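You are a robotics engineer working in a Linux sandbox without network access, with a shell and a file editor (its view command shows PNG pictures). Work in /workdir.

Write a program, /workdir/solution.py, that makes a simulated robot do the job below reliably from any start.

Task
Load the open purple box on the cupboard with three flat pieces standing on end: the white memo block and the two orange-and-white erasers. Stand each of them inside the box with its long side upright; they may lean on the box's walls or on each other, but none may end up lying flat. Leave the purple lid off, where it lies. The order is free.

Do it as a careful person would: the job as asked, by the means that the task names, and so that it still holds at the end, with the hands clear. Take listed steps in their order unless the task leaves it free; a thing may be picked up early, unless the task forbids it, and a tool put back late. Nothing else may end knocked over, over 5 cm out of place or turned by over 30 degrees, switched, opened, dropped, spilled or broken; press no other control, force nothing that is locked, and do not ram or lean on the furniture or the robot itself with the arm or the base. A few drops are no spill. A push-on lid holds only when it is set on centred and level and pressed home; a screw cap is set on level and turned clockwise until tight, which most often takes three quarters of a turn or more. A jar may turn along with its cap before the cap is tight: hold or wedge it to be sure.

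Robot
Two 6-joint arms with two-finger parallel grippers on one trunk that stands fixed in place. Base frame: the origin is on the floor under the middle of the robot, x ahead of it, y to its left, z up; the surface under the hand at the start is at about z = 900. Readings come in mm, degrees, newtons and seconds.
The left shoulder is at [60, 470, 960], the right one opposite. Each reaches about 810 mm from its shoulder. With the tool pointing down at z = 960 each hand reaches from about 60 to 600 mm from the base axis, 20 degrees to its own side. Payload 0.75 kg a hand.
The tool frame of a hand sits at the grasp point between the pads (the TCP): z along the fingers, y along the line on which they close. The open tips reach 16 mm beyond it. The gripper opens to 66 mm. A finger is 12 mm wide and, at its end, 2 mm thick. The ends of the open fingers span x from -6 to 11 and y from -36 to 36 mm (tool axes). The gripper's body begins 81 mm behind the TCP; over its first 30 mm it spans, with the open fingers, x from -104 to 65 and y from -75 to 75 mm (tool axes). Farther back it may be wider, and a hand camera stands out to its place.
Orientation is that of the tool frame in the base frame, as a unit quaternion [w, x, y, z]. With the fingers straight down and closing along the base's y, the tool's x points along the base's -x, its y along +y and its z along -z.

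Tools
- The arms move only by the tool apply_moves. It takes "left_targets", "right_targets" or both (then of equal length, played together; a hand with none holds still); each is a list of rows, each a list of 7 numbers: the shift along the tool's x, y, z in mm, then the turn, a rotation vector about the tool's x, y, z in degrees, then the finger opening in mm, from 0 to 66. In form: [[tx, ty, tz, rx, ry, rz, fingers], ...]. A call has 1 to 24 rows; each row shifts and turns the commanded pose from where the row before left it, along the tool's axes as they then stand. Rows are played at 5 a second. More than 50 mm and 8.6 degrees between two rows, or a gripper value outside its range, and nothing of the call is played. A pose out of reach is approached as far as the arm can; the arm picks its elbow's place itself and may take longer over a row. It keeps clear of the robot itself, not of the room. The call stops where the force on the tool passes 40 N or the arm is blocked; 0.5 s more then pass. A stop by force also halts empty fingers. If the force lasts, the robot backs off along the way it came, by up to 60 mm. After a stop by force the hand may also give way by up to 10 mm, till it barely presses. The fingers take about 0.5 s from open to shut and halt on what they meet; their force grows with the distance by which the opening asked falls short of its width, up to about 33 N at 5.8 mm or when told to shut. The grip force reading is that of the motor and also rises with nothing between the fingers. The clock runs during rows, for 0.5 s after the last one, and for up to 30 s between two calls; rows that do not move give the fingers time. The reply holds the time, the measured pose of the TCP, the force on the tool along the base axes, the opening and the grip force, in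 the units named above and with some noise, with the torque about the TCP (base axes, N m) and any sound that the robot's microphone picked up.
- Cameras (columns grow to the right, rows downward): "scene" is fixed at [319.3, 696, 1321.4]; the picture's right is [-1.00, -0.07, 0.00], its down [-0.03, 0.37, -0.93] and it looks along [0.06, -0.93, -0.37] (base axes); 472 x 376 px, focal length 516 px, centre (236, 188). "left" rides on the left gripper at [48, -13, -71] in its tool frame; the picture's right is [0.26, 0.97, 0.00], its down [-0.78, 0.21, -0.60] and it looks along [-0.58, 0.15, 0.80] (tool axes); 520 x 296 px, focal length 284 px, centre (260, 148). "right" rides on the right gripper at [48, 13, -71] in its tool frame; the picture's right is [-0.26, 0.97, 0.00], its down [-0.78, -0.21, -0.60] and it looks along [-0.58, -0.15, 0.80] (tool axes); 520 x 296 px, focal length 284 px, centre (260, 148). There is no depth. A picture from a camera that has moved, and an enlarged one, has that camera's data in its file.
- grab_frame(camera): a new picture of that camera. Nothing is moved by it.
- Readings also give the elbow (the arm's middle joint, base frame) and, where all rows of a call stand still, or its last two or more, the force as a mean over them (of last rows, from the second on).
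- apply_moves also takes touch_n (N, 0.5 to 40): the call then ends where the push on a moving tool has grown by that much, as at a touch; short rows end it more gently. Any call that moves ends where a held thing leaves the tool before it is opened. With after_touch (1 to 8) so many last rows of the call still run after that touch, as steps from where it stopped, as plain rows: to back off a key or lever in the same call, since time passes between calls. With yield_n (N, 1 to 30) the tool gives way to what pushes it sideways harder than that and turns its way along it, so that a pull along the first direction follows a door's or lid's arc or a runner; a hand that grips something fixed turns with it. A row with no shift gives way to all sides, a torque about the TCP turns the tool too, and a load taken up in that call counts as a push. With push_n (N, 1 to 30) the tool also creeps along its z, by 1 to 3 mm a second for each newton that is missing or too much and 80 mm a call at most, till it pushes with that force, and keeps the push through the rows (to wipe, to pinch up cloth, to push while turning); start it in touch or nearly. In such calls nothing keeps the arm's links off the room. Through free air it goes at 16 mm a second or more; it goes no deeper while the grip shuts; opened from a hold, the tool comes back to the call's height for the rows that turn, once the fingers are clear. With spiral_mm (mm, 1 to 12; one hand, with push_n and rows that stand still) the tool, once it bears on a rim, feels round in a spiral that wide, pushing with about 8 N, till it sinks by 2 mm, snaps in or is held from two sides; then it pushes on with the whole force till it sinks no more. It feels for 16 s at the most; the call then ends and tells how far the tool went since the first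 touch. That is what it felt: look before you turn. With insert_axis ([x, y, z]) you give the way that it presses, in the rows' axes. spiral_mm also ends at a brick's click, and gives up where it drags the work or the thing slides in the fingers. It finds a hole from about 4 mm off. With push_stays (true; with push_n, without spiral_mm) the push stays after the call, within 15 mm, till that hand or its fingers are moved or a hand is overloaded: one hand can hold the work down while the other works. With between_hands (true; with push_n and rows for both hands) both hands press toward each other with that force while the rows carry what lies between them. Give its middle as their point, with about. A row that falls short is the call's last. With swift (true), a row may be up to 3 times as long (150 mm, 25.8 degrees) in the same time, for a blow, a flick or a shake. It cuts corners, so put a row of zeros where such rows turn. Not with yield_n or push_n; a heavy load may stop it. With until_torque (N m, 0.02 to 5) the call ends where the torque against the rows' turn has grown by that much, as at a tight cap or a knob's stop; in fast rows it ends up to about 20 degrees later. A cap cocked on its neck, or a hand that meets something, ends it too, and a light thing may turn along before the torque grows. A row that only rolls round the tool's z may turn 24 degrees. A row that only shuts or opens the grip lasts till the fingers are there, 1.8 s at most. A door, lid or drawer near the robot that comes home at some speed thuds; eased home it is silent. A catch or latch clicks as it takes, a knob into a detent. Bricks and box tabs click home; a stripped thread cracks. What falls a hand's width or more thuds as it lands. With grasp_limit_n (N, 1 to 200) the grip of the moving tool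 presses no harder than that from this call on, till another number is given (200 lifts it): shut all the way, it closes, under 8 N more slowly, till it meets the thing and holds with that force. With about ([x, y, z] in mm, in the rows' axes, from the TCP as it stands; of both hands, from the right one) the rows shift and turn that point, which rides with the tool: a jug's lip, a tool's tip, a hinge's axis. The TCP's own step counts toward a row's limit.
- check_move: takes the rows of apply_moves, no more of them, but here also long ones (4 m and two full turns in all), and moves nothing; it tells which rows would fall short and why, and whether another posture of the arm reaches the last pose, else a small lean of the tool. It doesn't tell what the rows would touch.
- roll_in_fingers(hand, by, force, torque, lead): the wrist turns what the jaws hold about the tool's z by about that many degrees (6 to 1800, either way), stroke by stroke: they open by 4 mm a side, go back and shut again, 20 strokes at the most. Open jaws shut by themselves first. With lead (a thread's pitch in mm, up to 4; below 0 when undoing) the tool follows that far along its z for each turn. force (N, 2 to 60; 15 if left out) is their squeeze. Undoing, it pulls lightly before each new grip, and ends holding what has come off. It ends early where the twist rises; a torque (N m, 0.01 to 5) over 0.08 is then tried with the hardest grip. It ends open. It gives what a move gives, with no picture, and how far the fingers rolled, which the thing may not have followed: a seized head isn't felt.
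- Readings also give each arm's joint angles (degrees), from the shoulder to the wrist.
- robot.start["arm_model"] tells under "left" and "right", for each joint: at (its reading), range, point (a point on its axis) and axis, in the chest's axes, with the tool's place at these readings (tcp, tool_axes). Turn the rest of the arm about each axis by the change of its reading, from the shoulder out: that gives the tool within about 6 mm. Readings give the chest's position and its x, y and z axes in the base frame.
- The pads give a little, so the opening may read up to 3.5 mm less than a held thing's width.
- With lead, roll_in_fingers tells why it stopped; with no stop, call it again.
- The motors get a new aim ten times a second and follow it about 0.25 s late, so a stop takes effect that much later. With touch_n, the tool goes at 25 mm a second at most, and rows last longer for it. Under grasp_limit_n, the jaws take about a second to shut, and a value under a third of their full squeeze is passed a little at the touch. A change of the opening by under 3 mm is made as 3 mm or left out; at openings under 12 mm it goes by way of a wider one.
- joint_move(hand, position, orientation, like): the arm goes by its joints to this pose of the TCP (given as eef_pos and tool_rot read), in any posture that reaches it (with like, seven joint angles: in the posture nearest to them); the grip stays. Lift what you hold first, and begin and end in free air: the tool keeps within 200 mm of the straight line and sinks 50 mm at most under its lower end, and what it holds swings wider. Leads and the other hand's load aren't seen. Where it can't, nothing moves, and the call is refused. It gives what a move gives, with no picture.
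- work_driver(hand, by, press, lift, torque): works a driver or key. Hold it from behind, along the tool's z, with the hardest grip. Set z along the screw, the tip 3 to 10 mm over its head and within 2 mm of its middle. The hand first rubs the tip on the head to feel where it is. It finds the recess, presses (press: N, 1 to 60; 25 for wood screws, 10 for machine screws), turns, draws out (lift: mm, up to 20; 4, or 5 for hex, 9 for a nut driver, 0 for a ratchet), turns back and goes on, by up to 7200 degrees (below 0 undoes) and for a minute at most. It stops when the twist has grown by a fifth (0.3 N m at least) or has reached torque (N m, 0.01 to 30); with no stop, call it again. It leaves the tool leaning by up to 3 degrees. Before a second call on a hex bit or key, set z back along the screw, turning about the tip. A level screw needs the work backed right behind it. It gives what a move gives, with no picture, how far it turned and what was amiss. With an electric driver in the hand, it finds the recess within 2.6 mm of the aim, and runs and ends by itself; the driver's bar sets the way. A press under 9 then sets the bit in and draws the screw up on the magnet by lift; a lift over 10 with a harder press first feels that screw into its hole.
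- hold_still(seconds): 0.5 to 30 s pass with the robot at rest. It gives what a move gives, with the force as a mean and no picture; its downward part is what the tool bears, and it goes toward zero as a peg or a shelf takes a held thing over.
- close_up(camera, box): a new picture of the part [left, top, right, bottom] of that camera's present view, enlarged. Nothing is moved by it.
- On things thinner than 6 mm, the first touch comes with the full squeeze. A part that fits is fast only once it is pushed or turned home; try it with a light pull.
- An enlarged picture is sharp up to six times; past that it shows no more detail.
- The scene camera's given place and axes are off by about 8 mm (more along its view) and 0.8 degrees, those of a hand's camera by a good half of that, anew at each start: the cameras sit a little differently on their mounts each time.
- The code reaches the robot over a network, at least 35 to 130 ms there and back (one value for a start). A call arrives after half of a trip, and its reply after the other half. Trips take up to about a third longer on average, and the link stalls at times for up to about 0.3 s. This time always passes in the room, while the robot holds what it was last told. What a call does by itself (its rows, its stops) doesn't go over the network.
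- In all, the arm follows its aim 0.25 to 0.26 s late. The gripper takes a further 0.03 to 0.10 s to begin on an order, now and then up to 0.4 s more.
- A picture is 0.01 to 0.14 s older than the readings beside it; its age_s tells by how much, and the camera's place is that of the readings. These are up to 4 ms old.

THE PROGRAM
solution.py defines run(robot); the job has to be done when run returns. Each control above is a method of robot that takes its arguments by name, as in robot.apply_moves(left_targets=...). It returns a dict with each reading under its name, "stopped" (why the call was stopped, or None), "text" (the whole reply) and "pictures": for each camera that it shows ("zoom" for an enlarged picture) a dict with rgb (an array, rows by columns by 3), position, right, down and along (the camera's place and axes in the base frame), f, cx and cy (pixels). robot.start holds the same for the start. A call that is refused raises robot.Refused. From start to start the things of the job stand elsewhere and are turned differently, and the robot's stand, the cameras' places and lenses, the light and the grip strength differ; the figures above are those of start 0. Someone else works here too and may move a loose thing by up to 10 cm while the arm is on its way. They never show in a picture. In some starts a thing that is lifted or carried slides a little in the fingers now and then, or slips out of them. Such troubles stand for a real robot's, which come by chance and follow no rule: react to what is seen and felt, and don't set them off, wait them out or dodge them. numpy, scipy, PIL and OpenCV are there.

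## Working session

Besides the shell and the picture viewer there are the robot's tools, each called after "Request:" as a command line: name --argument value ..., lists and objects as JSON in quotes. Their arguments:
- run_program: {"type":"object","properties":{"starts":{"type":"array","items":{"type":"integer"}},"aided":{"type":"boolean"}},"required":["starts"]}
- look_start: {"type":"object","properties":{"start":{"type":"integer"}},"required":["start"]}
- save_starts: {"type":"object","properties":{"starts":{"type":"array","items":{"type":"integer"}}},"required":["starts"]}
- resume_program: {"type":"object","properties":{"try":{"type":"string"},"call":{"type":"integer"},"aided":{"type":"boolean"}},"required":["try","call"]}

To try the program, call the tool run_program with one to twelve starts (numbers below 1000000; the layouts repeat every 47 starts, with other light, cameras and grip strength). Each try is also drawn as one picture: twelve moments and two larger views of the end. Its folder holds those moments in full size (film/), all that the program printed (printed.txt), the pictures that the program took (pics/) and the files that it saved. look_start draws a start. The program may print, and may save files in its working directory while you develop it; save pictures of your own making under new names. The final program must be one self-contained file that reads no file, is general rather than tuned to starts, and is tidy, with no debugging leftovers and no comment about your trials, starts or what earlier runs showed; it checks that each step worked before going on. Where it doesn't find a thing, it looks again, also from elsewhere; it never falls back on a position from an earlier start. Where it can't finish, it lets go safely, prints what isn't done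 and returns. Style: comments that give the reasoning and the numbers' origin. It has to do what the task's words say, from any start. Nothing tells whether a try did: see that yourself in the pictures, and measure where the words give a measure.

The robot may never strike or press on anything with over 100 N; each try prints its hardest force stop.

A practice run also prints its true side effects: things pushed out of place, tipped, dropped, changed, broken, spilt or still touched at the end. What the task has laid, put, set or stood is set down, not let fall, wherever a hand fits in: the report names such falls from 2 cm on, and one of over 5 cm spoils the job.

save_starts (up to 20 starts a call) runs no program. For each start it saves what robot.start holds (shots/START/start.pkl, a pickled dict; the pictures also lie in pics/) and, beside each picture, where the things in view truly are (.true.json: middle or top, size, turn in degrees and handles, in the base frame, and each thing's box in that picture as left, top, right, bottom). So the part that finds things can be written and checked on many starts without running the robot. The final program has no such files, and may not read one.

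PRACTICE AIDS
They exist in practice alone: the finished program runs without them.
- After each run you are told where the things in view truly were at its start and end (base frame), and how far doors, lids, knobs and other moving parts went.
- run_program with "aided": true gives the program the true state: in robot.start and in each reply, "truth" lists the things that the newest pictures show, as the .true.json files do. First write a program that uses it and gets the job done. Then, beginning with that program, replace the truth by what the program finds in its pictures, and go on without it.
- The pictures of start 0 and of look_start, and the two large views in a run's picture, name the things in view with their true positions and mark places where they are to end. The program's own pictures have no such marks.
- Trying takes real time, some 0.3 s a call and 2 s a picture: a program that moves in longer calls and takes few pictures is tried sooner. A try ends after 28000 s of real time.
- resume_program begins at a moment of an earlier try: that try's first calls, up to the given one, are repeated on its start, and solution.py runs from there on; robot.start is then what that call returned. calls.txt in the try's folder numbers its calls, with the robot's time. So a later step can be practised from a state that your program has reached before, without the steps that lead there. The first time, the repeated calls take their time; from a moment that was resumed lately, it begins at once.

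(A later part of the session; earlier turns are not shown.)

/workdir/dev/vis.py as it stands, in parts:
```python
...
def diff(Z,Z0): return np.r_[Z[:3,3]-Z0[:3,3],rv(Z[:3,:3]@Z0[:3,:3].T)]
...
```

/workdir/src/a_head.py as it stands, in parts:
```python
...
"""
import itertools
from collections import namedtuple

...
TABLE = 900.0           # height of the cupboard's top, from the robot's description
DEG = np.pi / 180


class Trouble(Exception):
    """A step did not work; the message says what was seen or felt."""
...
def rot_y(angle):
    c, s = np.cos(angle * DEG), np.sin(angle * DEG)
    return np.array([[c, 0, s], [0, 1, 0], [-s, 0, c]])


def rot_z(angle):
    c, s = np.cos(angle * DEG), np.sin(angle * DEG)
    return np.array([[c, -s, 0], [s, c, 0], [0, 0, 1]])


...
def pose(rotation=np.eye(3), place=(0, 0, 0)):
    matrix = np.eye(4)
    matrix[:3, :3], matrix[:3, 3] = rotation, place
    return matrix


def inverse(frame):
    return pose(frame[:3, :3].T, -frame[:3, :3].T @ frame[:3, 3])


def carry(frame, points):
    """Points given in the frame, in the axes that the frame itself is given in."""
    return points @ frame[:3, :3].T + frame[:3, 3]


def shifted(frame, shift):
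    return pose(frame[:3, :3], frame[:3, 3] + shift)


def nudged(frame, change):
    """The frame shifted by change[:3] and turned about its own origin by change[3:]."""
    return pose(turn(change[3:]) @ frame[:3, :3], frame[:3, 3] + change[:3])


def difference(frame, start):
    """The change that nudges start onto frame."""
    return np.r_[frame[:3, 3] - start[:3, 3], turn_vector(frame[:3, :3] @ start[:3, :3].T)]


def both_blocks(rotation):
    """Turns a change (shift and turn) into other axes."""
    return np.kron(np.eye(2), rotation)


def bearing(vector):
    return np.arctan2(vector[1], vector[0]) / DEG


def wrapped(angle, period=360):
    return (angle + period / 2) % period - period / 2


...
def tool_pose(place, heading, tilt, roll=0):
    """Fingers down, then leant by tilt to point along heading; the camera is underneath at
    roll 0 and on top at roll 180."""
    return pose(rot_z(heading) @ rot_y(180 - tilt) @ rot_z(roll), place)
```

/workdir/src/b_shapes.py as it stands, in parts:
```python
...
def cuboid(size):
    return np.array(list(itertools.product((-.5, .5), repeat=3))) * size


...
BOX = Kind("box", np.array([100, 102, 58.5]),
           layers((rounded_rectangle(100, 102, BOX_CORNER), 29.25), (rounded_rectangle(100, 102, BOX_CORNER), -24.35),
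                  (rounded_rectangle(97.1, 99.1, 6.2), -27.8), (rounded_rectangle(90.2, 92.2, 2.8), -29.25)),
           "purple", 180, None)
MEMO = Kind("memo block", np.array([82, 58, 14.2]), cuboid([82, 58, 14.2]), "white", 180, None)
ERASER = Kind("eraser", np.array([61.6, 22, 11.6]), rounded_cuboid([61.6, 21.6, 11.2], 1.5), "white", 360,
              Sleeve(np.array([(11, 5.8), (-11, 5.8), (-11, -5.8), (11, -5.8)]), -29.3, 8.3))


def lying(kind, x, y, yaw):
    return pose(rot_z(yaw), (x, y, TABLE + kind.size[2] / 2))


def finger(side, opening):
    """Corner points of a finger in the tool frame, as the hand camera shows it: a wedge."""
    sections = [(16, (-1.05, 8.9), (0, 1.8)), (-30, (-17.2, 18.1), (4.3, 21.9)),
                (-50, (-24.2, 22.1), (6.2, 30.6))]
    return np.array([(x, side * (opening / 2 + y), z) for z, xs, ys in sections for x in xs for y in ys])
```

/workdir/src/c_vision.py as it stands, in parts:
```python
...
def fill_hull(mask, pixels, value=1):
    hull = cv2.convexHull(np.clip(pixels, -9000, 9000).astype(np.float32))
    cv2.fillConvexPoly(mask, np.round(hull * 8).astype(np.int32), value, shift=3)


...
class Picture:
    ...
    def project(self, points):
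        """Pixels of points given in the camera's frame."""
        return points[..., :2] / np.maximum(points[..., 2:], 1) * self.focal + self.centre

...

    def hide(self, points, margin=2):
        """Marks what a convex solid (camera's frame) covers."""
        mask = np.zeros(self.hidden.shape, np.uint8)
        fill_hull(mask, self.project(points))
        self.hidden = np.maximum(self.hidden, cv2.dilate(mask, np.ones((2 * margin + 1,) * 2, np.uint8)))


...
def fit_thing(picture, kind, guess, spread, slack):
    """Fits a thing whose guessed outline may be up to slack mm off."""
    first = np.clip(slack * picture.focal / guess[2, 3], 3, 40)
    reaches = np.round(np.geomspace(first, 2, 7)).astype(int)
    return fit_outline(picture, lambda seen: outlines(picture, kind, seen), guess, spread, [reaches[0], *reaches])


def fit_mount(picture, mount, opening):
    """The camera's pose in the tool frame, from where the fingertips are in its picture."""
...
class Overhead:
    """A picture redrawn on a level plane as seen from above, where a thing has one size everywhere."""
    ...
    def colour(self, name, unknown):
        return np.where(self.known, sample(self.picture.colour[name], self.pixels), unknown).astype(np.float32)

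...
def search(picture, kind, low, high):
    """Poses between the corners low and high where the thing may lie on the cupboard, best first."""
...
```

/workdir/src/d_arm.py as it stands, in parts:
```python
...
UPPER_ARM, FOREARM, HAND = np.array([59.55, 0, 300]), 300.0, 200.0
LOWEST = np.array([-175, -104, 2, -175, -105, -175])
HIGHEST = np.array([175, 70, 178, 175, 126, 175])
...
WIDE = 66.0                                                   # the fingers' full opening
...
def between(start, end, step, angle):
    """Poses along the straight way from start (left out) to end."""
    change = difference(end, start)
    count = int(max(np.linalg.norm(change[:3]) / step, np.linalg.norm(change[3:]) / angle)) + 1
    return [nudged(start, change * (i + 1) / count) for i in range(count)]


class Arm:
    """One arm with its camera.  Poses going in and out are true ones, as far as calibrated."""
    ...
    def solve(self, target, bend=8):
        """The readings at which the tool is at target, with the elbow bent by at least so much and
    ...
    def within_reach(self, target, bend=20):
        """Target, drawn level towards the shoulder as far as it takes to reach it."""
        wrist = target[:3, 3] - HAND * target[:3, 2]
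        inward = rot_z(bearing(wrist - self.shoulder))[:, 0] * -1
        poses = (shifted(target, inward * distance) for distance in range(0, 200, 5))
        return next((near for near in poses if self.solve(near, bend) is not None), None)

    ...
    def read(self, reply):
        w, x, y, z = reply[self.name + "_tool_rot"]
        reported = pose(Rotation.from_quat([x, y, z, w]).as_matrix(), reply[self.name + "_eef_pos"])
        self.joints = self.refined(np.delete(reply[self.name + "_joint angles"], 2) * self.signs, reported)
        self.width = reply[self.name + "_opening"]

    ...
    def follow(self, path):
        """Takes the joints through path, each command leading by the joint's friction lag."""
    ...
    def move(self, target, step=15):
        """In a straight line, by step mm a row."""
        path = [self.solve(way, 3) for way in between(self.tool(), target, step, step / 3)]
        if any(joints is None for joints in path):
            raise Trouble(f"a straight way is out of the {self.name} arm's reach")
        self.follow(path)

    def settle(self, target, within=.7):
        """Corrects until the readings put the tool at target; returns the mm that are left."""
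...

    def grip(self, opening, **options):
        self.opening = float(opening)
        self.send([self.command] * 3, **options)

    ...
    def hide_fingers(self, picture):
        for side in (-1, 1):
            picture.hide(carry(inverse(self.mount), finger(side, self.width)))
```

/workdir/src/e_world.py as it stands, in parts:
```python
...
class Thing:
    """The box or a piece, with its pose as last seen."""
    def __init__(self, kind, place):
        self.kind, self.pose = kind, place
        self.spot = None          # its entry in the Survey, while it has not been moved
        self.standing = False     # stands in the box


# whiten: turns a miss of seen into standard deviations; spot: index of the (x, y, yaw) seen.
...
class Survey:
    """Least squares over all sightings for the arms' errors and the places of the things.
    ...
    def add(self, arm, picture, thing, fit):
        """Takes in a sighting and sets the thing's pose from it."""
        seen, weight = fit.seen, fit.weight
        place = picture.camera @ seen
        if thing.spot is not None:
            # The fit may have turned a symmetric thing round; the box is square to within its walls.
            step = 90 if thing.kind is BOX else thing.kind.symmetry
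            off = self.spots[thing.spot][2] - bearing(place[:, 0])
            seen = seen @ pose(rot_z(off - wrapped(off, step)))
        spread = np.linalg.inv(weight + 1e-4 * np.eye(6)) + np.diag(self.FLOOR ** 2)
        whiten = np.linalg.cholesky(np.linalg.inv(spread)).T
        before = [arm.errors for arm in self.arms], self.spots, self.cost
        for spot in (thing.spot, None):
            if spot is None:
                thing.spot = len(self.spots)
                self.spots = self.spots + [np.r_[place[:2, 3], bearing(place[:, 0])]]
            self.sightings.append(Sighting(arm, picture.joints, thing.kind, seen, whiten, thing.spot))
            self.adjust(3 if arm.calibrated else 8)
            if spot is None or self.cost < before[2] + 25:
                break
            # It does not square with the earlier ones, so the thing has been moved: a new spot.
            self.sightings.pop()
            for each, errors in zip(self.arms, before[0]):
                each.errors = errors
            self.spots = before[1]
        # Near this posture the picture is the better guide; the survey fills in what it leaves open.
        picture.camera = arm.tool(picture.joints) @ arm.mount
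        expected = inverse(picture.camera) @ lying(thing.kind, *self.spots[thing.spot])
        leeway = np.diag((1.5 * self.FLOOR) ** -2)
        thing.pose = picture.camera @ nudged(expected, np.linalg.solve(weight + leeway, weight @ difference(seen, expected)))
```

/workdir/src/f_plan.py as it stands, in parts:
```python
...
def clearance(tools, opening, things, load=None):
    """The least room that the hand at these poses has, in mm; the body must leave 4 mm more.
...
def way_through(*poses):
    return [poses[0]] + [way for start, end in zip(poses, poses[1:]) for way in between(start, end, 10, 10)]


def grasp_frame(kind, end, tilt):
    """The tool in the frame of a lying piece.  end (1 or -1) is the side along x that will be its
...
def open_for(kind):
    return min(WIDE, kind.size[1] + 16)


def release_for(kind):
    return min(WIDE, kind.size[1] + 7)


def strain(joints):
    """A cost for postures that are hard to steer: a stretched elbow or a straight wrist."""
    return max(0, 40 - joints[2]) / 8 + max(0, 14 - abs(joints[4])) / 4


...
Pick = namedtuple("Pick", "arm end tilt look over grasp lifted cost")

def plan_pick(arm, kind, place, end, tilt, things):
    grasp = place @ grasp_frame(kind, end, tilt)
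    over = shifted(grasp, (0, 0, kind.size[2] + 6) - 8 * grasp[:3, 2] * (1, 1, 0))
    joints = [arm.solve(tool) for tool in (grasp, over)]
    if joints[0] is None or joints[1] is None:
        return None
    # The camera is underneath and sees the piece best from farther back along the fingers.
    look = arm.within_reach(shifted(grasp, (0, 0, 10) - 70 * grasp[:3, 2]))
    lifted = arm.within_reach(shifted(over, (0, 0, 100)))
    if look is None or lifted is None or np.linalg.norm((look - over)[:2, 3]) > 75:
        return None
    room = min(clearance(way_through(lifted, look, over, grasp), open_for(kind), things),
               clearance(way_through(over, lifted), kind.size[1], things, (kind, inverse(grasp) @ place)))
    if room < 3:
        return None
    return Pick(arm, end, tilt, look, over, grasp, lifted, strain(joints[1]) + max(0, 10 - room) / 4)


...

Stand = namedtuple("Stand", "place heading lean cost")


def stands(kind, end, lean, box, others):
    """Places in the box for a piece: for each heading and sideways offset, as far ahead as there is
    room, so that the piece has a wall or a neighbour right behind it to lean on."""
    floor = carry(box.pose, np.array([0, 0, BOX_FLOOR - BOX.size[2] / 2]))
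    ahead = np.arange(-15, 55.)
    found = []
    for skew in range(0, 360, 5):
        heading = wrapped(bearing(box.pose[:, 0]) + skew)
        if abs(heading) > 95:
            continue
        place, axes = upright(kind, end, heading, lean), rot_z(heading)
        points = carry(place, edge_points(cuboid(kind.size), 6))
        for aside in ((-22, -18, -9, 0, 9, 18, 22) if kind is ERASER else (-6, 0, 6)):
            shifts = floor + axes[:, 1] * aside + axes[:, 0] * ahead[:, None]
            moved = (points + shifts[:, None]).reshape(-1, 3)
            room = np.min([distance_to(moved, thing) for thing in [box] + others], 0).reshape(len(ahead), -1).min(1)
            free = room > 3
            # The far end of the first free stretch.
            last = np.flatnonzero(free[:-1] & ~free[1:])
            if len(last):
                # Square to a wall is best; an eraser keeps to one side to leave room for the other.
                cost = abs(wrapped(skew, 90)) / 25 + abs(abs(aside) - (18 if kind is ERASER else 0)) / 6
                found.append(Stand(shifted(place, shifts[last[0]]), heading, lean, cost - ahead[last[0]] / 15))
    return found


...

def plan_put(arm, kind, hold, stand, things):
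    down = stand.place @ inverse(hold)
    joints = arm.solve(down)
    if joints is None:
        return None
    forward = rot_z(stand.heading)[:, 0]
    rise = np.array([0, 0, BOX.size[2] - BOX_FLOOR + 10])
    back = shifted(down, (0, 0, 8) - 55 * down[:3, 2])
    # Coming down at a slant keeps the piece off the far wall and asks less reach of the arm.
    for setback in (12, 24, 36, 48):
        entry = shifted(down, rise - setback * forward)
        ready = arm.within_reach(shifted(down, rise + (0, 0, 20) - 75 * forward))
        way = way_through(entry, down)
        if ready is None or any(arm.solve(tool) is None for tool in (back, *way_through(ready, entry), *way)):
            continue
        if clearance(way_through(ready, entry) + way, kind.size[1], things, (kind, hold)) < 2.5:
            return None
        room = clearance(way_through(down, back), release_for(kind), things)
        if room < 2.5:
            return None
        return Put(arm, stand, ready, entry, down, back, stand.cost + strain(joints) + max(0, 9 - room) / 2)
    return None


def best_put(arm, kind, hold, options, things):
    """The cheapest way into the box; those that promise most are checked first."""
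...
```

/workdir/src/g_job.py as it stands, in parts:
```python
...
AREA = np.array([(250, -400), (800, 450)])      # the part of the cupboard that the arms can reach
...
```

View /workdir/pics/m1.png

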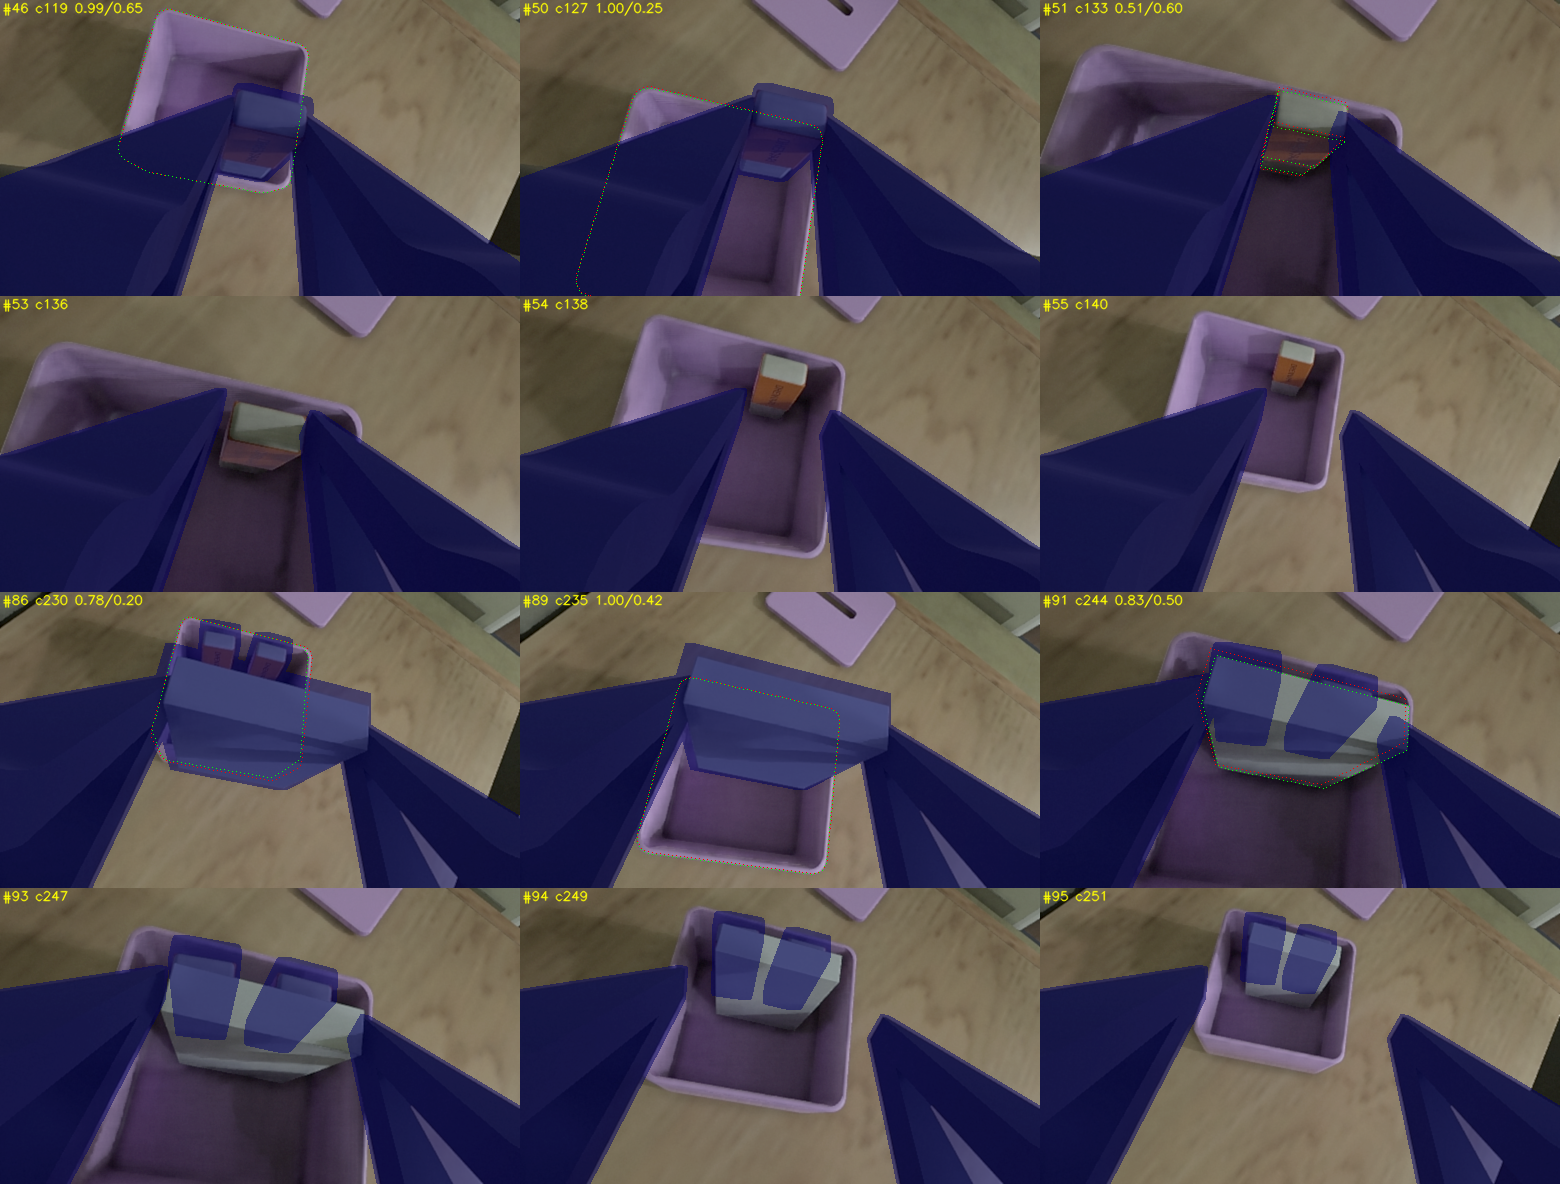

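```bash
cd /workdir; cp -r src /tmp/src_v1; python3 - <<'E'
p='src/b_shapes.py'; s=open(p).read()
s=s.replace('''def lying(kind''','''# A dropped eraser may come to rest on its narrow side.
ERASER_ON_EDGE = ERASER._replace(size=ERASER.size[[0, 2, 1]], hull=ERASER.hull[:, [0, 2, 1]],
                                 sleeve=ERASER.sleeve._replace(section=ERASER.sleeve.section[::-1, ::-1]))


def lying(kind''').replace("-29.3, 8.3))\n\n\n# A dropped","-29.3, 8.3))\n# A dropped")
open(p,'w').write(s)

p='src/c_vision.py'; s=open(p).read()
s=s.replace('''    def hide(self, points, margin=2):
        """Marks what a convex solid (camera's frame) covers."""
        mask = np.zeros(self.hidden.shape, np.uint8)
        fill_hull(mask, self.project(points))
''','''    def hide(self, points, margin=2, window=None):
        """Marks what a convex solid (camera's frame) covers, but for a window in it."""
        mask = np.zeros(self.hidden.shape, np.uint8)
        fill_hull(mask, self.project(points))
        if window is not None:
            fill_hull(mask, self.project(window), 0)
''')
s+='''class Chart:
    """Where the cupboard's top is bare wood, by the vote of several pictures."""

    CELL = 3

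    def __init__(self, pictures):
        plans = [Overhead(picture, TABLE, *AREA, self.CELL) for picture in pictures]
        wood, views = sum(plan.colour("wood", 0) for plan in plans), sum(plan.known for plan in plans)
        self.bare = cv2.medianBlur((wood > .6 * np.maximum(views, 1)).astype(np.uint8), 5)

    def clear_under(self, piece):
        """The wood that a piece and its shadow hide is bare once it is gone."""
        corners = carry(piece.pose, cuboid(piece.kind.size + 24))
        fill_hull(self.bare, (corners[:, :2] - AREA[0]) / self.CELL)

    def is_bare(self, points):
        """Whether all under the hull of these points is."""
        cells = (points[:, :2] - AREA[0]) / self.CELL
        mask = np.zeros_like(self.bare)
        fill_hull(mask, cells)
        return (cells > 0).all() and (cells < self.bare.shape[::-1]).all() and self.bare[mask > 0].all()


'''
open(p,'w').write(s)

p='src/a_head.py'; s=open(p).read()
s=s.replace('''DEG = np.pi / 180
''','''AREA = np.array([(250, -400), (800, 450)])      # corners of what the arms can reach at that height
DEG = np.pi / 180
''')
s=s.replace("import itertools\n","import functools\nimport itertools\n")
open(p,'w').write(s)

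p='src/d_arm.py'; s=open(p).read()
s=s.replace("LOWEST = np.array([-175, -104, 2, -175, -105, -175])","LOWEST = np.array([-175, -104, 2, -175, 5, -175])      # the wrist is kept bent one way, so it never flips")
s=s.replace('''        path = [self.solve(way, 3) for way in between(self.tool(), target, step, step / 3)]
        if any(joints is None for joints in path):
            raise Trouble(f"a straight way is out of the {self.name} arm's reach")
        self.follow(path)
''','''        path = [self.solve(way, 3) for way in between(self.tool(), target, step, step / 3)]
        path = [joints for joints in path[:-1] if joints is not None] + path[-1:]
        if path[-1] is None or np.abs(np.diff([self.joints] + path, axis=0)).max() > 45:
            raise Trouble(f"a straight way is out of the {self.name} arm's reach")
        self.follow(path)
''')
open(p,'w').write(s)

p='src/e_world.py'; s=open(p).read()
s=s.replace('''        self.standing = False     # stands in the box
''','''        self.standing = False     # stands in the box
        self.failed = []          # ways of handling it that went wrong
''')
old=s[s.index("        seen, weight = fit.seen, fit.weight"):s.index("        spread = np.linalg.inv")]
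s=s.replace(old,'''        place, weight, turned = picture.camera @ fit.seen, fit.weight, np.eye(4)
        if thing.spot is not None:
            # The fit may have turned a symmetric thing round; the box is square to within its walls.
            off = self.spots[thing.spot][2] - bearing(place[:, 0])
            turned = pose(rot_z(off - wrapped(off, 90 if thing.kind is BOX else thing.kind.symmetry)))
        seen = fit.seen @ turned
''')
s=s.replace("self.spots = self.spots + [np.r_[place[:2, 3], bearing(place[:, 0])]]","self.spots = self.spots + [np.r_[place[:2, 3], bearing((place @ turned)[:, 0])]]")
s=s.replace('''        thing.pose = picture.camera @ nudged(expected, np.linalg.solve(weight + leeway, weight @ difference(seen, expected)))
''','''        seen = nudged(expected, np.linalg.solve(weight + leeway, weight @ difference(seen, expected)))
        thing.pose = picture.camera @ seen @ (inverse(turned) if thing.kind is BOX else np.eye(4))
''')
open(p,'w').write(s)

p='src/f_plan.py'; s=open(p).read()
s=s.replace("((-22, -18, -9, 0, 9, 18, 22) if kind is ERASER else (-6, 0, 6))","((-6, 0, 6) if kind is MEMO else (-22, -18, -9, 0, 9, 18, 22))")
s=s.replace("(18 if kind is ERASER else 0)","(0 if kind is MEMO else 18)")
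s=s.replace('Stand = namedtuple("Stand", "place heading lean cost")','Stand = namedtuple("Stand", "place heading cost")')
s=s.replace("def stands(kind, end, lean, box, others):","def stands(kind, end, box, others):")
s=s.replace("    ahead = np.arange(-15, 55.)\n","""    ahead = np.arange(-15, 55.)
    # An eraser topples at 7.6 degrees and the memo block at 9.8; any error had best be to the wall.
    lean = 2 if kind is MEMO else 4
""")
s=s.replace("Stand(shifted(place, shifts[last[0]]), heading, lean, cost","Stand(shifted(place, shifts[last[0]]), heading, cost")
s+='''Draw = namedtuple("Draw", "arm opening look over behind finish clear place cost")


def plan_draw(arm, piece, side, tilt, distance, things, chart):
    """The fingertips hook behind one of the four sides of a piece and draw it along the cupboard."""
    size = piece.kind.size
    frame = piece.pose @ pose(rot_z(90 * side))
    forward, depth, opening = frame[:3, 0], size[side % 2], float(np.clip(size[1 - side % 2] - 22, 4, 60))
    # The tips pass 3 mm over the wood.  The fingers' undersides, which taper by 11 degrees, meet
    # the piece's upper edge.
    s, c = np.sin(tilt * DEG), np.cos(tilt * DEG)
    overhang = (size[2] - 3) * np.tan((tilt + 11) * DEG)
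    touching = frame @ tool_pose((depth / 2 + overhang - 16 * s + 8.9 * c, 0, 3 + 16 * c + 8.9 * s - size[2] / 2), 0, tilt)
    behind, finish = shifted(touching, 5 * forward), shifted(touching, -distance * forward)
    over, clear = shifted(behind, (0, 0, size[2] + 5)), shifted(finish, 5 * forward + (0, 0, 60))
    look = arm.within_reach(shifted(behind, (0, 0, 20) - depth * forward - 70 * behind[:3, 2]))
    joints = [arm.solve(tool) for tool in (over, behind, finish, clear)]
    if look is None or any(entry is None for entry in joints):
        return None
    place = shifted(piece.pose, -distance * forward)
    tips = carry(behind, np.vstack([finger(hand, opening)[:4] for hand in (-1, 1)]))
    if not chart.is_bare(np.vstack([tips, *(carry(each, cuboid(size + 12)) for each in (piece.pose, place))])):
        return None
    room = min(clearance(way_through(look, over, behind, finish, clear), opening, things),
               clearance(way_through(touching, finish), opening, things, (piece.kind, inverse(touching) @ piece.pose)))
    if room < 3:
        return None
    cost = strain(joints[0]) + max(0, 10 - room) / 4 + distance / 40 + tilt / 20
    return Draw(arm, opening, look, over, behind, finish, clear, place, cost)


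def cheapest(plans):
    return min((plan for plan in plans if plan), key=lambda plan: plan.cost, default=None)


class Options:
    """Ways to bring one piece into the box, or nearer to that, as things now are."""

    def __init__(self, arms, piece, box, things):
        self.arms, self.piece, self.kind, self.things = arms, piece, piece.kind, things
        standing = [thing for thing in things if thing.standing]
        places = functools.cache(lambda end: stands(self.kind, end, box, standing))
        self.put = functools.cache(lambda arm, end, tilt: best_put(
            arm, self.kind, inverse(grasp_frame(self.kind, end, tilt)), places(end), [box] + standing))

    def picks(self, place, tilts):
        for arm, end, tilt in itertools.product(self.arms, (1, -1), tilts):
            pick = plan_pick(arm, self.kind, place, end, tilt, self.things)
            if pick:
                yield pick._replace(cost=pick.cost + 3 * self.piece.failed.count((arm, end)))

    def direct(self, place):
        """The best grasp at place with which the same arm can stand the piece in the box."""
        pairs = [(pick, self.put(pick.arm, pick.end, pick.tilt)) for pick in self.picks(place, range(20, 50, 5))]
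        # A middling tilt leaves leeway both ways, should the piece slide in the fingers.
        return cheapest(pick._replace(cost=pick.cost + put.cost + abs(pick.tilt - 33) / 10) for pick, put in pairs if put)

    def relay(self, chart):
        """A grasp, and a bare place to lay the piece, from which there is a direct way; or None."""
        picks = sorted(self.picks(self.piece.pose, range(0, 50, 5)), key=lambda pick: pick.cost + abs(pick.tilt - 20) / 20)
        best, least = None, np.inf
        if not picks:
            return None
        for x, y in itertools.product(*(np.arange(low, high, 35) for low, high in AREA.T)):
            for yaw in range(0, 360, 20):
                place = lying(self.kind, x, y, yaw)
                effort = np.linalg.norm((place - self.piece.pose)[:2, 3]) / 200
                for pick in picks[:6]:
                    if pick.cost + effort < least and pick.arm.solve(place @ grasp_frame(self.kind, pick.end, pick.tilt)) is not None:
                        break
                else:
                    continue
                if not chart.is_bare(carry(place, cuboid(self.kind.size + 36))):
                    continue
                lay = plan_pick(pick.arm, self.kind, place, pick.end, pick.tilt, self.things)
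                onward = lay and pick.cost + effort + lay.cost < least and self.direct(place)
                if onward:
                    cost = pick.cost + effort + lay.cost + max(0, onward.cost - self.easiest())
                    if cost < least:
                        best, least = (pick, place), cost
        return best

    def easiest(self):
        puts = [self.put(arm, end, 35) for arm in self.arms for end in (1, -1)]
        return min((put.cost for put in puts if put), default=0)

    def draw(self, chart):
        """The best way to draw the piece to where it can be grasped, or None."""
        plans = []
        for side, distance in itertools.product(range(4), range(25, 130, 20)):
            plan = cheapest(plan_draw(arm, self.piece, side, tilt, distance, self.things, chart)
                            for arm in self.arms for tilt in (10, 20, 30))
            if plan:
                onward, extra = self.direct(plan.place), -self.easiest()
                if onward is None:
                    onward, extra = cheapest(self.picks(plan.place, range(0, 50, 5))), 4
                if onward:
                    plans.append(plan._replace(cost=plan.cost + onward.cost + extra))
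        return cheapest(plans)


'''
open(p,'w').write(s)
E
cat > src/g_scout.py <<'E'
# ------------------------------------------------------------------ getting about and looking

# Hand poses over the cupboard as (x, y towards the arm's own side, tilt): the usual ones, and more.
OVERLOOKS = [(450, 210, 55), (450, 60, 55), (420, 60, 30), (420, 210, 30)]
MORE_OVERLOOKS = [(480, 0, 62), (480, 140, 62), (450, 280, 45), (380, 280, 25), (380, 140, 20), (380, 0, 20)]
HIGH = TABLE + 265      # the fingertips pass over the books, which are 235 mm tall


def level_spread(picture, across, height, tilt, yaw):
    """Covariance, in the camera's axes, of a pose known to so many mm and degrees in the room's."""
    axes = both_blocks(picture.camera[:3, :3].T)
    return axes @ np.diag([across, across, height, tilt, tilt, yaw]) ** 2 @ axes.T


def convincing(fit, match, shown):
    return fit is not None and fit.match > match and fit.shown > shown


def best_fit(fits):
    return max(fits, key=lambda fit: fit.match if fit else 0)


# A piece in the fingers: its pose in the tool frame, which end is its foot, and where it lay.
Load = namedtuple("Load", "arm piece hold end origin")


class Scout:
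    """Moves the hands through free air, and keeps track of where things are."""

    def __init__(self, robot):
        self.arms = [Arm(robot, "left"), Arm(robot, "right")]
        self.survey = Survey(self.arms)
        self.box, self.pieces, self.load = None, [], None

    def things(self, but=None):
        """The box and the pieces that are at rest."""
        held = self.load and self.load.piece
        return [thing for thing in [self.box] + self.pieces if thing not in (None, but, held)]

    def standing(self):
        return [piece for piece in self.pieces if piece.standing]

    def load_of(self, arm):
        return self.load if self.load and self.load.arm is arm else None

    # getting about

    def travel(self, arm, target):
        """Swings to target, by way of higher poses where the direct swing would come too low."""
        if target is None or arm.solve(target) is None:
            raise Trouble(f"a pose is out of the {arm.name} arm's reach")
        load = self.load_of(arm)
        held = load and (load.piece.kind, load.hold)
        lowest = carry(load.hold, load.piece.kind.hull) if load else np.array([[0, 0, 20]])

        def clear(start, end):
            tools = [arm.tool(joints) for joints in np.linspace(start, end, 16)]
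            return (min(carry(tool, lowest)[:, 2].min() for tool in tools) > TABLE + 30
                    and clearance(tools, arm.opening, self.things(), held) > 15)

        def raised(tool, height):
            high = arm.within_reach(shifted(tool, (0, 0, TABLE + height - tool[2, 3])))
            return tool if high is None or tool[2, 3] > TABLE + height - 5 else high

        here = arm.tool()
        for height in (0, 160, 220):
            first, last = raised(here, height), raised(target, height)
            if clear(arm.joints if first is here else arm.solve(first), arm.solve(last)):
                break
        if first is not here:
            arm.move(first, 30)
        (arm.swing if load else arm.jump)(arm.solve(last))
        if last is not target:
            arm.move(target, 30)

    def park(self, arm):
        """Before its own shoulder, high up and out of the other arm's way."""
        self.travel(arm, tool_pose((270, 380 * arm.side, HIGH), -20 * arm.side, 0))

    def bring(self, arm, target):
        """Takes one arm to work, after the other has made room."""
        for other in self.arms:
            if other is not arm and other.tool()[1, 3] * other.side < 340:
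                self.park(other)
        self.travel(arm, target)

    def nearest_first(self):
        """The arms, beginning with the one that is out over the cupboard."""
        return sorted(self.arms, key=lambda arm: arm.tool()[1, 3] * arm.side)

    def overlook(self, arm, x, y, tilt):
        """High over the cupboard, with the camera on top of the hand and looking down."""
        self.bring(arm, arm.within_reach(tool_pose((x, y * arm.side, HIGH), 0, tilt, 180)))

    def aimed(self, arm, target, aside, tilt, roll):
        """The nearest pose that shows target between the fingertips, the hand pointing aside from
        the line from the shoulder; None if it is out of reach."""
        frame = tool_pose((0, 0, 0), bearing(target - arm.shoulder) + aside, tilt, roll)
        camera = frame @ arm.mount
        for distance in range(210, 420, 15):
            tool = shifted(frame, target - carry(camera, np.array([0, -.1, 1]) * distance))
            if tool[2, 3] > TABLE + 125 and arm.solve(tool, 20) is not None and clearance([tool], WIDE, self.things()) > 20:
                return tool
        return None

    # looking

    def view(self, arm, subject=None, whole=None, around=None):
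        """A picture in which what is known to be in front of the subject is marked as hiding it."""
        picture, load = arm.picture(whole, around), self.load_of(arm)
        arm.hide_fingers(picture)
        if load and load.piece is subject:
            return picture
        if load:
            picture.hide(carry(inverse(arm.mount) @ load.hold, load.piece.kind.hull), 5)
        eye = inverse(picture.camera)
        for thing in self.things(subject) if arm.calibrated and subject else []:
            corners = carry(eye @ thing.pose, thing.kind.hull)
            nearer = np.linalg.norm((eye @ thing.pose)[:3, 3]) < np.linalg.norm((eye @ subject.pose)[:3, 3])
            if corners[:, 2].min() < 10:
                continue
            if thing is self.box and (nearer or subject.standing):
                picture.hide(corners, window=corners[thing.kind.hull[:, 2] > 0])
            elif thing.standing and (nearer or subject is self.box):
                picture.hide(corners, 5)
        return picture

    def enlarged(self, arm, subject, whole, seen):
        return self.view(arm, subject, whole, whole.project(carry(seen, subject.kind.hull)))

    def measure(self, arm, whole, thing, guess, shown):
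        """Fits a thing that rests on the cupboard near guess, in the whole view and then in an
        enlarged one, and takes it in.  At least the share shown of its outline must be in view."""
        height, tilt = (3, 1.5) if arm.calibrated else (15, 4)
        kind, spread = thing.kind, level_spread(whole, 20, height, tilt, 10)
        rough = fit_thing(whole, kind, inverse(whole.camera) @ guess, spread, 8)
        if not convincing(rough, .4, shown):
            return False
        close = self.enlarged(arm, thing, whole, rough.seen)
        # The box is 2 mm from square, which only an enlarged picture of most of it can tell.
        fit = best_fit(fit_thing(close, kind, rough.seen @ pose(rot_z(quarter)), spread, 3)
                       for quarter in ((0, 90) if kind is BOX and rough.shown > .6 else (0,)))
        if not convincing(fit, .65 if arm.calibrated else .8, shown):
            return False
        place, before = close.camera @ fit.seen, thing.pose
        rise, slant = place[2, 3] - TABLE - kind.size[2] / 2, np.arccos(min(1, place[2, 2])) / DEG
        # Seen from above, the lid has the box's outline, but it lies 50 mm lower.
        if abs(rise) < (7 if arm.calibrated else 25) and slant < (6 if arm.calibrated else 10):
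            self.survey.add(arm, close, thing, fit)
        elif kind is not BOX and fit.match > .8 and -3 < rise < 25 and slant < 25:
            thing.pose, thing.spot = place, None          # it rests on something flat
        else:
            return False
        if thing is self.box:
            skew = bearing(thing.pose[:, 0]) - bearing(before[:, 0])
            change = thing.pose @ pose(rot_z(wrapped(skew, 90) - skew)) @ inverse(before)
            for piece in self.standing():
                piece.pose = change @ piece.pose
        return True

    def look(self, arm, thing, shown=.45):
        """Looks for a thing where it was, and else as far round there as someone may have moved it."""
        whole = self.view(arm, thing)
        if arm.calibrated and self.measure(arm, whole, thing, thing.pose, shown):
            return True
        place = thing.pose[:2, 3]
        return any(not self.known(thing.kind, guess, but=thing) and self.measure(arm, whole, thing, guess, max(shown, .45))
                   for guess in search(whole, thing.kind, place - 130, place + 130))

    def known(self, kind, place, but=None):
        """Whether another thing of this name is known to be there."""
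        return any(thing.kind.name == kind.name and np.linalg.norm((thing.pose - place)[:2, 3]) < 20
                   for thing in self.things(but))

    def missing(self, kind):
        count = sum(thing.kind.name == kind.name for thing in [self.box] + self.pieces if thing)
        return count < (2 if kind.name == ERASER.name else 1)

    def discover(self, arm, kinds):
        """Takes in the things of these kinds that the camera shows and that are still missing."""
        picture = self.view(arm)
        for kind in filter(self.missing, kinds):
            for guess in search(picture, kind, *AREA):
                thing = Thing(kind, guess)
                if self.missing(kind) and not self.known(kind, guess) and self.measure(arm, picture, thing, guess, .7):
                    if kind is BOX:
                        self.box = thing
                    else:
                        self.pieces.append(thing)

    def sweep(self, kinds):
        """Looks over the cupboard, from more and more places, until none of kinds is missing."""
        for views in (OVERLOOKS, MORE_OVERLOOKS):
            for arm, view in itertools.product(self.nearest_first(), views):
                if any(map(self.missing, kinds)):
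                    self.overlook(arm, *view)
                    self.discover(arm, kinds)
        return not any(map(self.missing, kinds))

    def chart(self):
        pictures = []
        for arm, view in itertools.product(self.nearest_first(), OVERLOOKS):
            self.overlook(arm, *view)
            picture = self.view(arm)
            for thing in self.things():
                picture.hide(carry(inverse(picture.camera) @ thing.pose, thing.kind.hull), 3)
            pictures.append(picture)
        return Chart(pictures)

    # calibrating

    def find_mount(self, arm):
        """The fingertips must show against something bright, so one picture is not trusted alone."""
        mounts = []
        for view in ((400, 90, 35), (400, 10, 30), (450, 150, 25), (360, 50, 35), (480, 60, 30)):
            self.overlook(arm, *view)
            mount = fit_mount(arm.picture(), arm.reported_mount, arm.width)
            if mount is not None and any(np.abs(difference(mount, other)).max() < .7 for other in mounts):
                arm.mount = mount
                return
            mounts += [] if mount is None else [mount]
        raise Trouble(f"the {arm.name} camera does not show its fingertips")

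    def calibrate(self, arm):
        """Looks at the box from postures (aside, tilt, roll) like those of the work to come."""
        good = 0
        for posture in [(20, 50, 180), (-25, 55, 180), (-45, 35, 180), (45, 35, 180), (0, 5, 0), (45, 10, 0),
                        (-45, 10, 0), (15, 65, 180), (-20, 20, 0), (25, 25, 0), (-12, 40, 180)]:
            tool = self.aimed(arm, self.box.pose[:3, 3], *posture)
            if tool is not None and good < 6:
                self.bring(arm, tool)
                good += self.look(arm, self.box)
        if good < 3:
            raise Trouble(f"the {arm.name} camera does not make out the box")
        arm.calibrated = True


E
rm src/g_job.py; cat > src/h_job.py <<'E'
# ----------------------------------------------------------------------------------- handling

GRIP = 28       # N; firm, since the pieces are pinched far from their middle
PINCH = np.array([4, 0, 12])      # the middle of the pinched patch, in the tool frame


def moved_by(kind, before, after):
    """How far any corner of a thing has gone between two poses."""
    corners = cuboid(kind.size)
    return np.linalg.norm(carry(after, corners) - carry(before, corners), axis=1).max()


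class Job(Scout):

    def look_again(self, arm, piece):
        """From close by; a piece that is gone from there is forgotten, so that it is searched for."""
        before = piece.pose
        if not self.look(arm, piece, shown=.3):
            self.pieces.remove(piece)
            raise Trouble(f"the {piece.kind.name} is no longer where it was")
        if np.linalg.norm((piece.pose - before)[:2, 3]) > 12:
            raise Trouble(f"the {piece.kind.name} has been moved")

    def check_hold(self):
        """Feels that the piece is still there, and measures how it sits in the fingers.
        Returns whether the picture showed that clearly."""
        arm, piece, hold = self.load[:3]
        kind = piece.kind
        if abs(arm.width - kind.size[1]) > 4:
            raise Trouble(f"the {kind.name} is not in the fingers")
        # Between the pads it can slide along x and z, and turn about y.
        axes = both_blocks(arm.mount[:3, :3].T)
        spread = axes @ np.diag([4, 1, 4, 1, 8, 1]) ** 2 @ axes.T
        whole = self.view(arm, piece)
        close = self.enlarged(arm, piece, whole, inverse(arm.mount) @ hold)
        for angle in (0, 10, -10, 20, -20, 30, -30):
            guess = inverse(arm.mount) @ pose(rot_y(angle), PINCH - rot_y(angle) @ PINCH) @ hold
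            rough = fit_thing(whole, kind, guess, spread, 4)
            fit = rough and fit_thing(close, kind, rough.seen, spread, 2)
            if convincing(fit, .75, .3):
                self.load = self.load._replace(hold=arm.mount @ fit.seen)
                return True
        return False

    def pick(self, piece, plan):
        """Takes the piece up, aiming afresh from each picture on the way to it."""
        arm, kind = plan.arm, piece.kind
        self.bring(arm, plan.look)
        arm.grip(open_for(kind))
        for stage in ("over", "grasp"):
            self.look_again(arm, piece)
            piece.failed.append((arm, plan.end))
            plan = plan_pick(arm, kind, piece.pose, plan.end, plan.tilt, self.things(piece), margin=0)
            if plan is None:
                raise Trouble(f"the {kind.name} can't be taken as planned")
            arm.move(getattr(plan, stage), 8)
            if arm.settle(getattr(plan, stage), 1) > 4:
                raise Trouble(f"the fingers do not get round the {kind.name}")
            piece.failed.pop()
        arm.grip(0, grasp_limit_n=GRIP)
        self.load, piece.spot = Load(arm, piece, inverse(arm.tool()) @ piece.pose, plan.end, piece.pose), None
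        self.check_hold()
        arm.move(plan.over, 8)
        arm.move(plan.lifted, 20)
        self.check_hold()

    def lower(self, arm, start, down):
        """From start to down, with a halt 6 mm short of it to correct the aim."""
        way = difference(start, down)
        near = nudged(down, way * 6 / way[2])
        arm.move(near, 8)
        arm.settle(near, 1)
        arm.move(down, 3)
        for _ in range(2):
            if arm.tool()[2, 3] - down[2, 3] > 1.5:
                arm.move(shifted(down, (0, 0, -1)), 3)

    def let_go(self, opening):
        arm, piece, hold = self.load[:3]
        piece.pose, self.load = arm.tool() @ hold, None
        arm.grip(opening)

    def lay(self, place):
        """Lays the held piece flat on the cupboard."""
        arm, piece = self.load[:2]
        self.travel(arm, arm.within_reach(shifted(place @ inverse(self.load.hold), (0, 0, 100))))
        self.check_hold()
        down = place @ inverse(self.load.hold)
        over = shifted(down, (0, 0, 25))
        arm.move(over)
        self.lower(arm, over, down)
        self.let_go(open_for(piece.kind))
        arm.move(over, 8)
        self.rise(arm)

    def draw(self, piece, plan):
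        """Slides a piece along the cupboard with the fingertips."""
        arm, before = plan.arm, piece.pose
        self.bring(arm, plan.look)
        self.look_again(arm, piece)
        arm.grip(plan.opening)
        shift = (piece.pose - before)[:3, 3]
        for tool in (plan.over, plan.behind):
            arm.move(shifted(tool, shift), 8)
            if arm.settle(shifted(tool, shift), 1) > 4:
                raise Trouble(f"the fingers do not get behind the {piece.kind.name}")
        piece.pose, piece.spot = shifted(plan.place, shift), None
        for tool in between(plan.behind, plan.finish, 20, 90):
            arm.move(shifted(tool, shift), 5)
        arm.move(shifted(arm.tool(), (plan.clear - plan.finish)[:3, 3]), 8)
        arm.grip(WIDE)
        self.travel(arm, plan.look if arm.solve(plan.look) is None else arm.within_reach(shifted(plan.look, (plan.place - before)[:3, 3])))
        self.look_again(arm, piece)

    def aim_into_box(self):
        """Brings the held piece over the box, until neither has shifted since the way in was planned."""
        arm, piece, _, end, _ = self.load
        kind = piece.kind

        def planned():
            plan = best_put(arm, kind, self.load.hold, stands(kind, end, self.box, self.standing()), self.things())
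            if plan is None:
                raise Trouble(f"there is no way into the box with the {kind.name} as it is held")
            return plan

        def updated(plan):
            """The plan for the same place in the box after a new look, or None if that won't do."""
            before = self.box.pose
            held, seen = self.check_hold(), self.look(arm, self.box, shown=.15)
            shift = (self.box.pose - before)[:3, 3]
            skew = wrapped(bearing(self.box.pose[:, 0]) - bearing(before[:, 0]), 90)
            if np.linalg.norm(shift) > 10 or abs(skew) > 4:
                return None, False
            stand = plan.stand._replace(place=shifted(plan.stand.place, shift))
            return plan_put(arm, kind, self.load.hold, stand, self.things(), margin=0), held and seen

        for _ in range(4):
            plan = planned()
            self.travel(arm, plan.ready)
            plan, _ = updated(plan)
            if plan:
                arm.move(plan.entry)
                plan, sure = updated(plan)
                if plan and sure:
                    return plan
        self.box = None
        raise Trouble("the box is not where it was")

    def put(self):
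        """Stands the held piece in the box."""
        arm, piece = self.load[:2]
        plan = self.aim_into_box()
        arm.move(plan.entry, 8)
        arm.settle(plan.entry, 2)
        self.lower(arm, plan.entry, plan.down)
        self.let_go(release_for(piece.kind))
        piece.standing = True
        arm.move(plan.back, 8)
        arm.move(plan.ready, 20)
        arm.grip(WIDE)
        self.look(arm, self.box, shown=.25)
        if not self.seen_standing(arm, piece):
            self.inspect([piece])

    def seen_standing(self, arm, piece):
        """Whether the picture shows the piece upright in the box, near where it was left."""
        kind, whole = piece.kind, self.view(arm, piece)
        spread = level_spread(whole, 5, 2, 8, 8)
        rough = fit_thing(whole, kind, inverse(whole.camera) @ piece.pose, spread, 6)
        if not convincing(rough, .3, .35):
            return False
        close = self.enlarged(arm, piece, whole, rough.seen)
        fit = fit_thing(close, kind, rough.seen, spread, 2)
        if not convincing(fit, .55, .35):
            return False
        place = close.camera @ fit.seen
        if abs(place[2, 0]) < np.cos(25 * DEG) or np.linalg.norm((place - piece.pose)[:3, 3]) > 15:
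            return False
        piece.pose = place
        return True

    def inspect(self, pieces):
        """Looks into the box from several sides until each of pieces has been seen standing."""
        unseen = list(pieces)
        for arm, posture in itertools.product(self.nearest_first(), [(0, 35, 180), (40, 35, 180), (-40, 35, 180),
                                                                     (0, 50, 180), (0, 20, 180)]):
            tool = self.aimed(arm, self.box.pose[:3, 3], *posture)
            if tool is not None and unseen:
                self.bring(arm, tool)
                if self.look(arm, self.box, shown=.25):
                    unseen = [piece for piece in unseen if not self.seen_standing(arm, piece)]
        for piece in unseen:
            self.pieces.remove(piece)
        if unseen:
            raise Trouble(f"the {unseen[0].kind.name} is not seen standing in the box")

    def rise(self, arm):
        """Straight up, as far as the arm can, till the hand is clear of everything low."""
        here = arm.tool()
        high = arm.within_reach(shifted(here, (0, 0, TABLE + 150 - here[2, 3])))
        if high is not None and here[2, 3] < TABLE + 140:
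            arm.move(high, 15)

    def recover(self):
        """After a trouble: what is still held goes back to where it lay, and the hands go up."""
        if self.load:
            arm, piece = self.load[:2]
            arm.rest()
            if abs(arm.width - piece.kind.size[1]) > 4:
                self.pieces.remove(piece)
                self.load = None
                if arm.tool()[2, 3] < TABLE + 40:
                    arm.grip(open_for(piece.kind))
            else:
                self.rise(arm)
                self.lay(self.load.origin)
        for arm in self.arms:
            self.rise(arm)
            if arm.opening < WIDE:
                arm.grip(WIDE)

    def advance(self, waiting):
        """Takes one piece a step further: into the box if an arm can do that with one grasp."""
        chart = None
        # The erasers go first, to the far side, where the memo block before them fences them in.
        for group in ([piece for piece in waiting if piece.kind is not MEMO], [piece for piece in waiting if piece.kind is MEMO]):
            options = [Options(self.arms, piece, self.box, self.things(piece)) for piece in group]
            direct = [(each.direct(each.piece.pose), each.piece) for each in options]
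            direct = [entry for entry in direct if entry[0]]
            if direct:
                plan, piece = min(direct, key=lambda entry: entry[0].cost)
                self.pick(piece, plan)
                return self.put()
            for each in options:
                chart = chart or self.chart()
                chart.clear_under(each.piece)
                relay = each.relay(chart)
                if relay:
                    self.pick(each.piece, relay[0])
                    return self.lay(relay[1])
                plan = each.draw(chart)
                if plan:
                    return self.draw(each.piece, plan)
        raise Trouble(f"neither arm can get at the {waiting[0].kind.name}")

    def prepare(self):
        for arm in self.arms:
            # Straight up first: the hand may start among tall things.
            here = arm.tool()
            arm.move(arm.within_reach(shifted(here, (min(0, 290 - here[0, 3]), 0, max(0, HIGH - here[2, 3])))), 30)
        for arm in self.arms:
            self.park(arm)
        for arm in self.arms:
            self.find_mount(arm)

    def step(self):
        """Does the next thing that is needed; returns whether the job is done."""
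        if not self.sweep([BOX]):
            raise Trouble("the box is nowhere to be seen")
        for arm in self.nearest_first():
            if not arm.calibrated:
                self.calibrate(arm)
        complete = self.sweep([MEMO, ERASER, ERASER_ON_EDGE])
        waiting = [piece for piece in self.pieces if not piece.standing]
        if waiting:
            self.advance(waiting)
            return False
        if not complete:
            raise Trouble("a piece is nowhere to be seen")
        self.inspect(self.pieces)
        return True

    def do(self):
        self.prepare()
        troubles = 0
        for _ in range(24):
            try:
                if self.step():
                    print("All three pieces stand in the box.")
                    break
            except Trouble as trouble:
                print("Trouble:", trouble)
                troubles += 1
                self.recover()
                if troubles > 5:
                    break
        for arm in self.arms:
            self.park(arm)


def run(robot):
    Job(robot).do()
E
python3 - <<'E'
p='/workdir/src/f_plan.py'; s=open(p).read()
s=s.replace("def plan_pick(arm, kind, place, end, tilt, things):\n","def plan_pick(arm, kind, place, end, tilt, things, margin=1):\n")
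s=s.replace("joints = [arm.solve(tool) for tool in (grasp, over)]","joints = [arm.solve(tool, 5 + 7 * margin) for tool in (grasp, over)]")
s=s.replace("""    if room < 3:
        return None
    return Pick(""","""    if room < 1.5 + 2 * margin:
        return None
    return Pick(""")
s=s.replace("def plan_put(arm, kind, hold, stand, things):\n    down = stand.place @ inverse(hold)\n    joints = arm.solve(down)","def plan_put(arm, kind, hold, stand, things, margin=1):\n    down, bend = stand.place @ inverse(hold), 5 + 7 * margin\n    joints = arm.solve(down, bend)")
s=s.replace("any(arm.solve(tool) is None for tool in (back,","any(arm.solve(tool, bend) is None for tool in (back,")
s=s.replace("things, (kind, hold)) < 2.5:","things, (kind, hold)) < 1 + 1.5 * margin:").replace("if room < 2.5:","if room < 1 + 1.5 * margin:")
open(p,'w').write(s)
p='/workdir/src/d_arm.py'; s=open(p).read()
s=s.replace('''    def grip(self''','''    def rest(self):
        """Reads the arm afresh, once all has come to rest."""
        self.read(self.robot.hold_still(seconds=1))

    def grip(self''')
open(p,'w').write(s)
E
./build.sh; cat dev/t5.py | head -30
```

```text
from dbg import *
import os,json,time
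class R: pass
for s in sorted(int(x) for x in os.listdir('../shots')):
    r=R(); r.start=pickle.load(open(f'../shots/{s}/start.pkl','rb')); j=m.Job(r)
    for t in json.load(open(f'../shots/{s}/pics/000_scene.true.json'))['things']:
        k,O=truth(t)
        if k is None: continue
        th=m.Thing(k,m.lying(k,*O[:2,3],m.bearing(O[:,0])))
        if k is m.BOX: j.box=th
        else: j.pieces.append(th)
    out=str(s); t0=time.time()
    for p in sorted(j.pieces,key=lambda p:p.kind is m.MEMO):
        pl=j.choose(p); k=p.kind; oth=[o for o in j.pieces if o.standing]
        if pl is None:
            c=[(u,t) for a in j.arms for t in(20,25,30,35,40) for u in [m.best_put(a,k,m.inverse(m.grasp_frame(k,1,t)),m.stands(k,1,m.LEAN[k.name],j.box,oth),j.things(p))] if u]
            anyp=any(m.plan_pick(a,k,p.pose,e,t,j.things(p)) for a in j.arms for e in(1,-1) for t in range(0,55,5))
            if not c: out+=' | %s NO PUT'%k.name[:4]; continue
            put,t=min(c,key=lambda x:x[0].cost); out+=' | %s STAGE%s %s a%d'%(k.name[:4],'' if anyp else ' NOPICK',put.arm.name[0],t)
        else:
            put=m.best_put(pl.arm,k,m.inverse(m.grasp_frame(k,pl.end,pl.tilt)),m.stands(k,pl.end,m.LEAN[k.name],j.box,oth),j.things(p)); out+=' | %s %s a%d c%.1f'%(k.name[:4],pl.arm.name[0],pl.tilt,pl.cost)
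        p.pose=put.stand.place; p.standing=True; out+=' put c%.1f h%.0f q2 %.0f q4 %.0f'%(put.cost,put.stand.heading,*put.arm.solve(put.down)[[2,4]])
    print(out,'%.0fs'%(time.time()-t0),flush=True)
```

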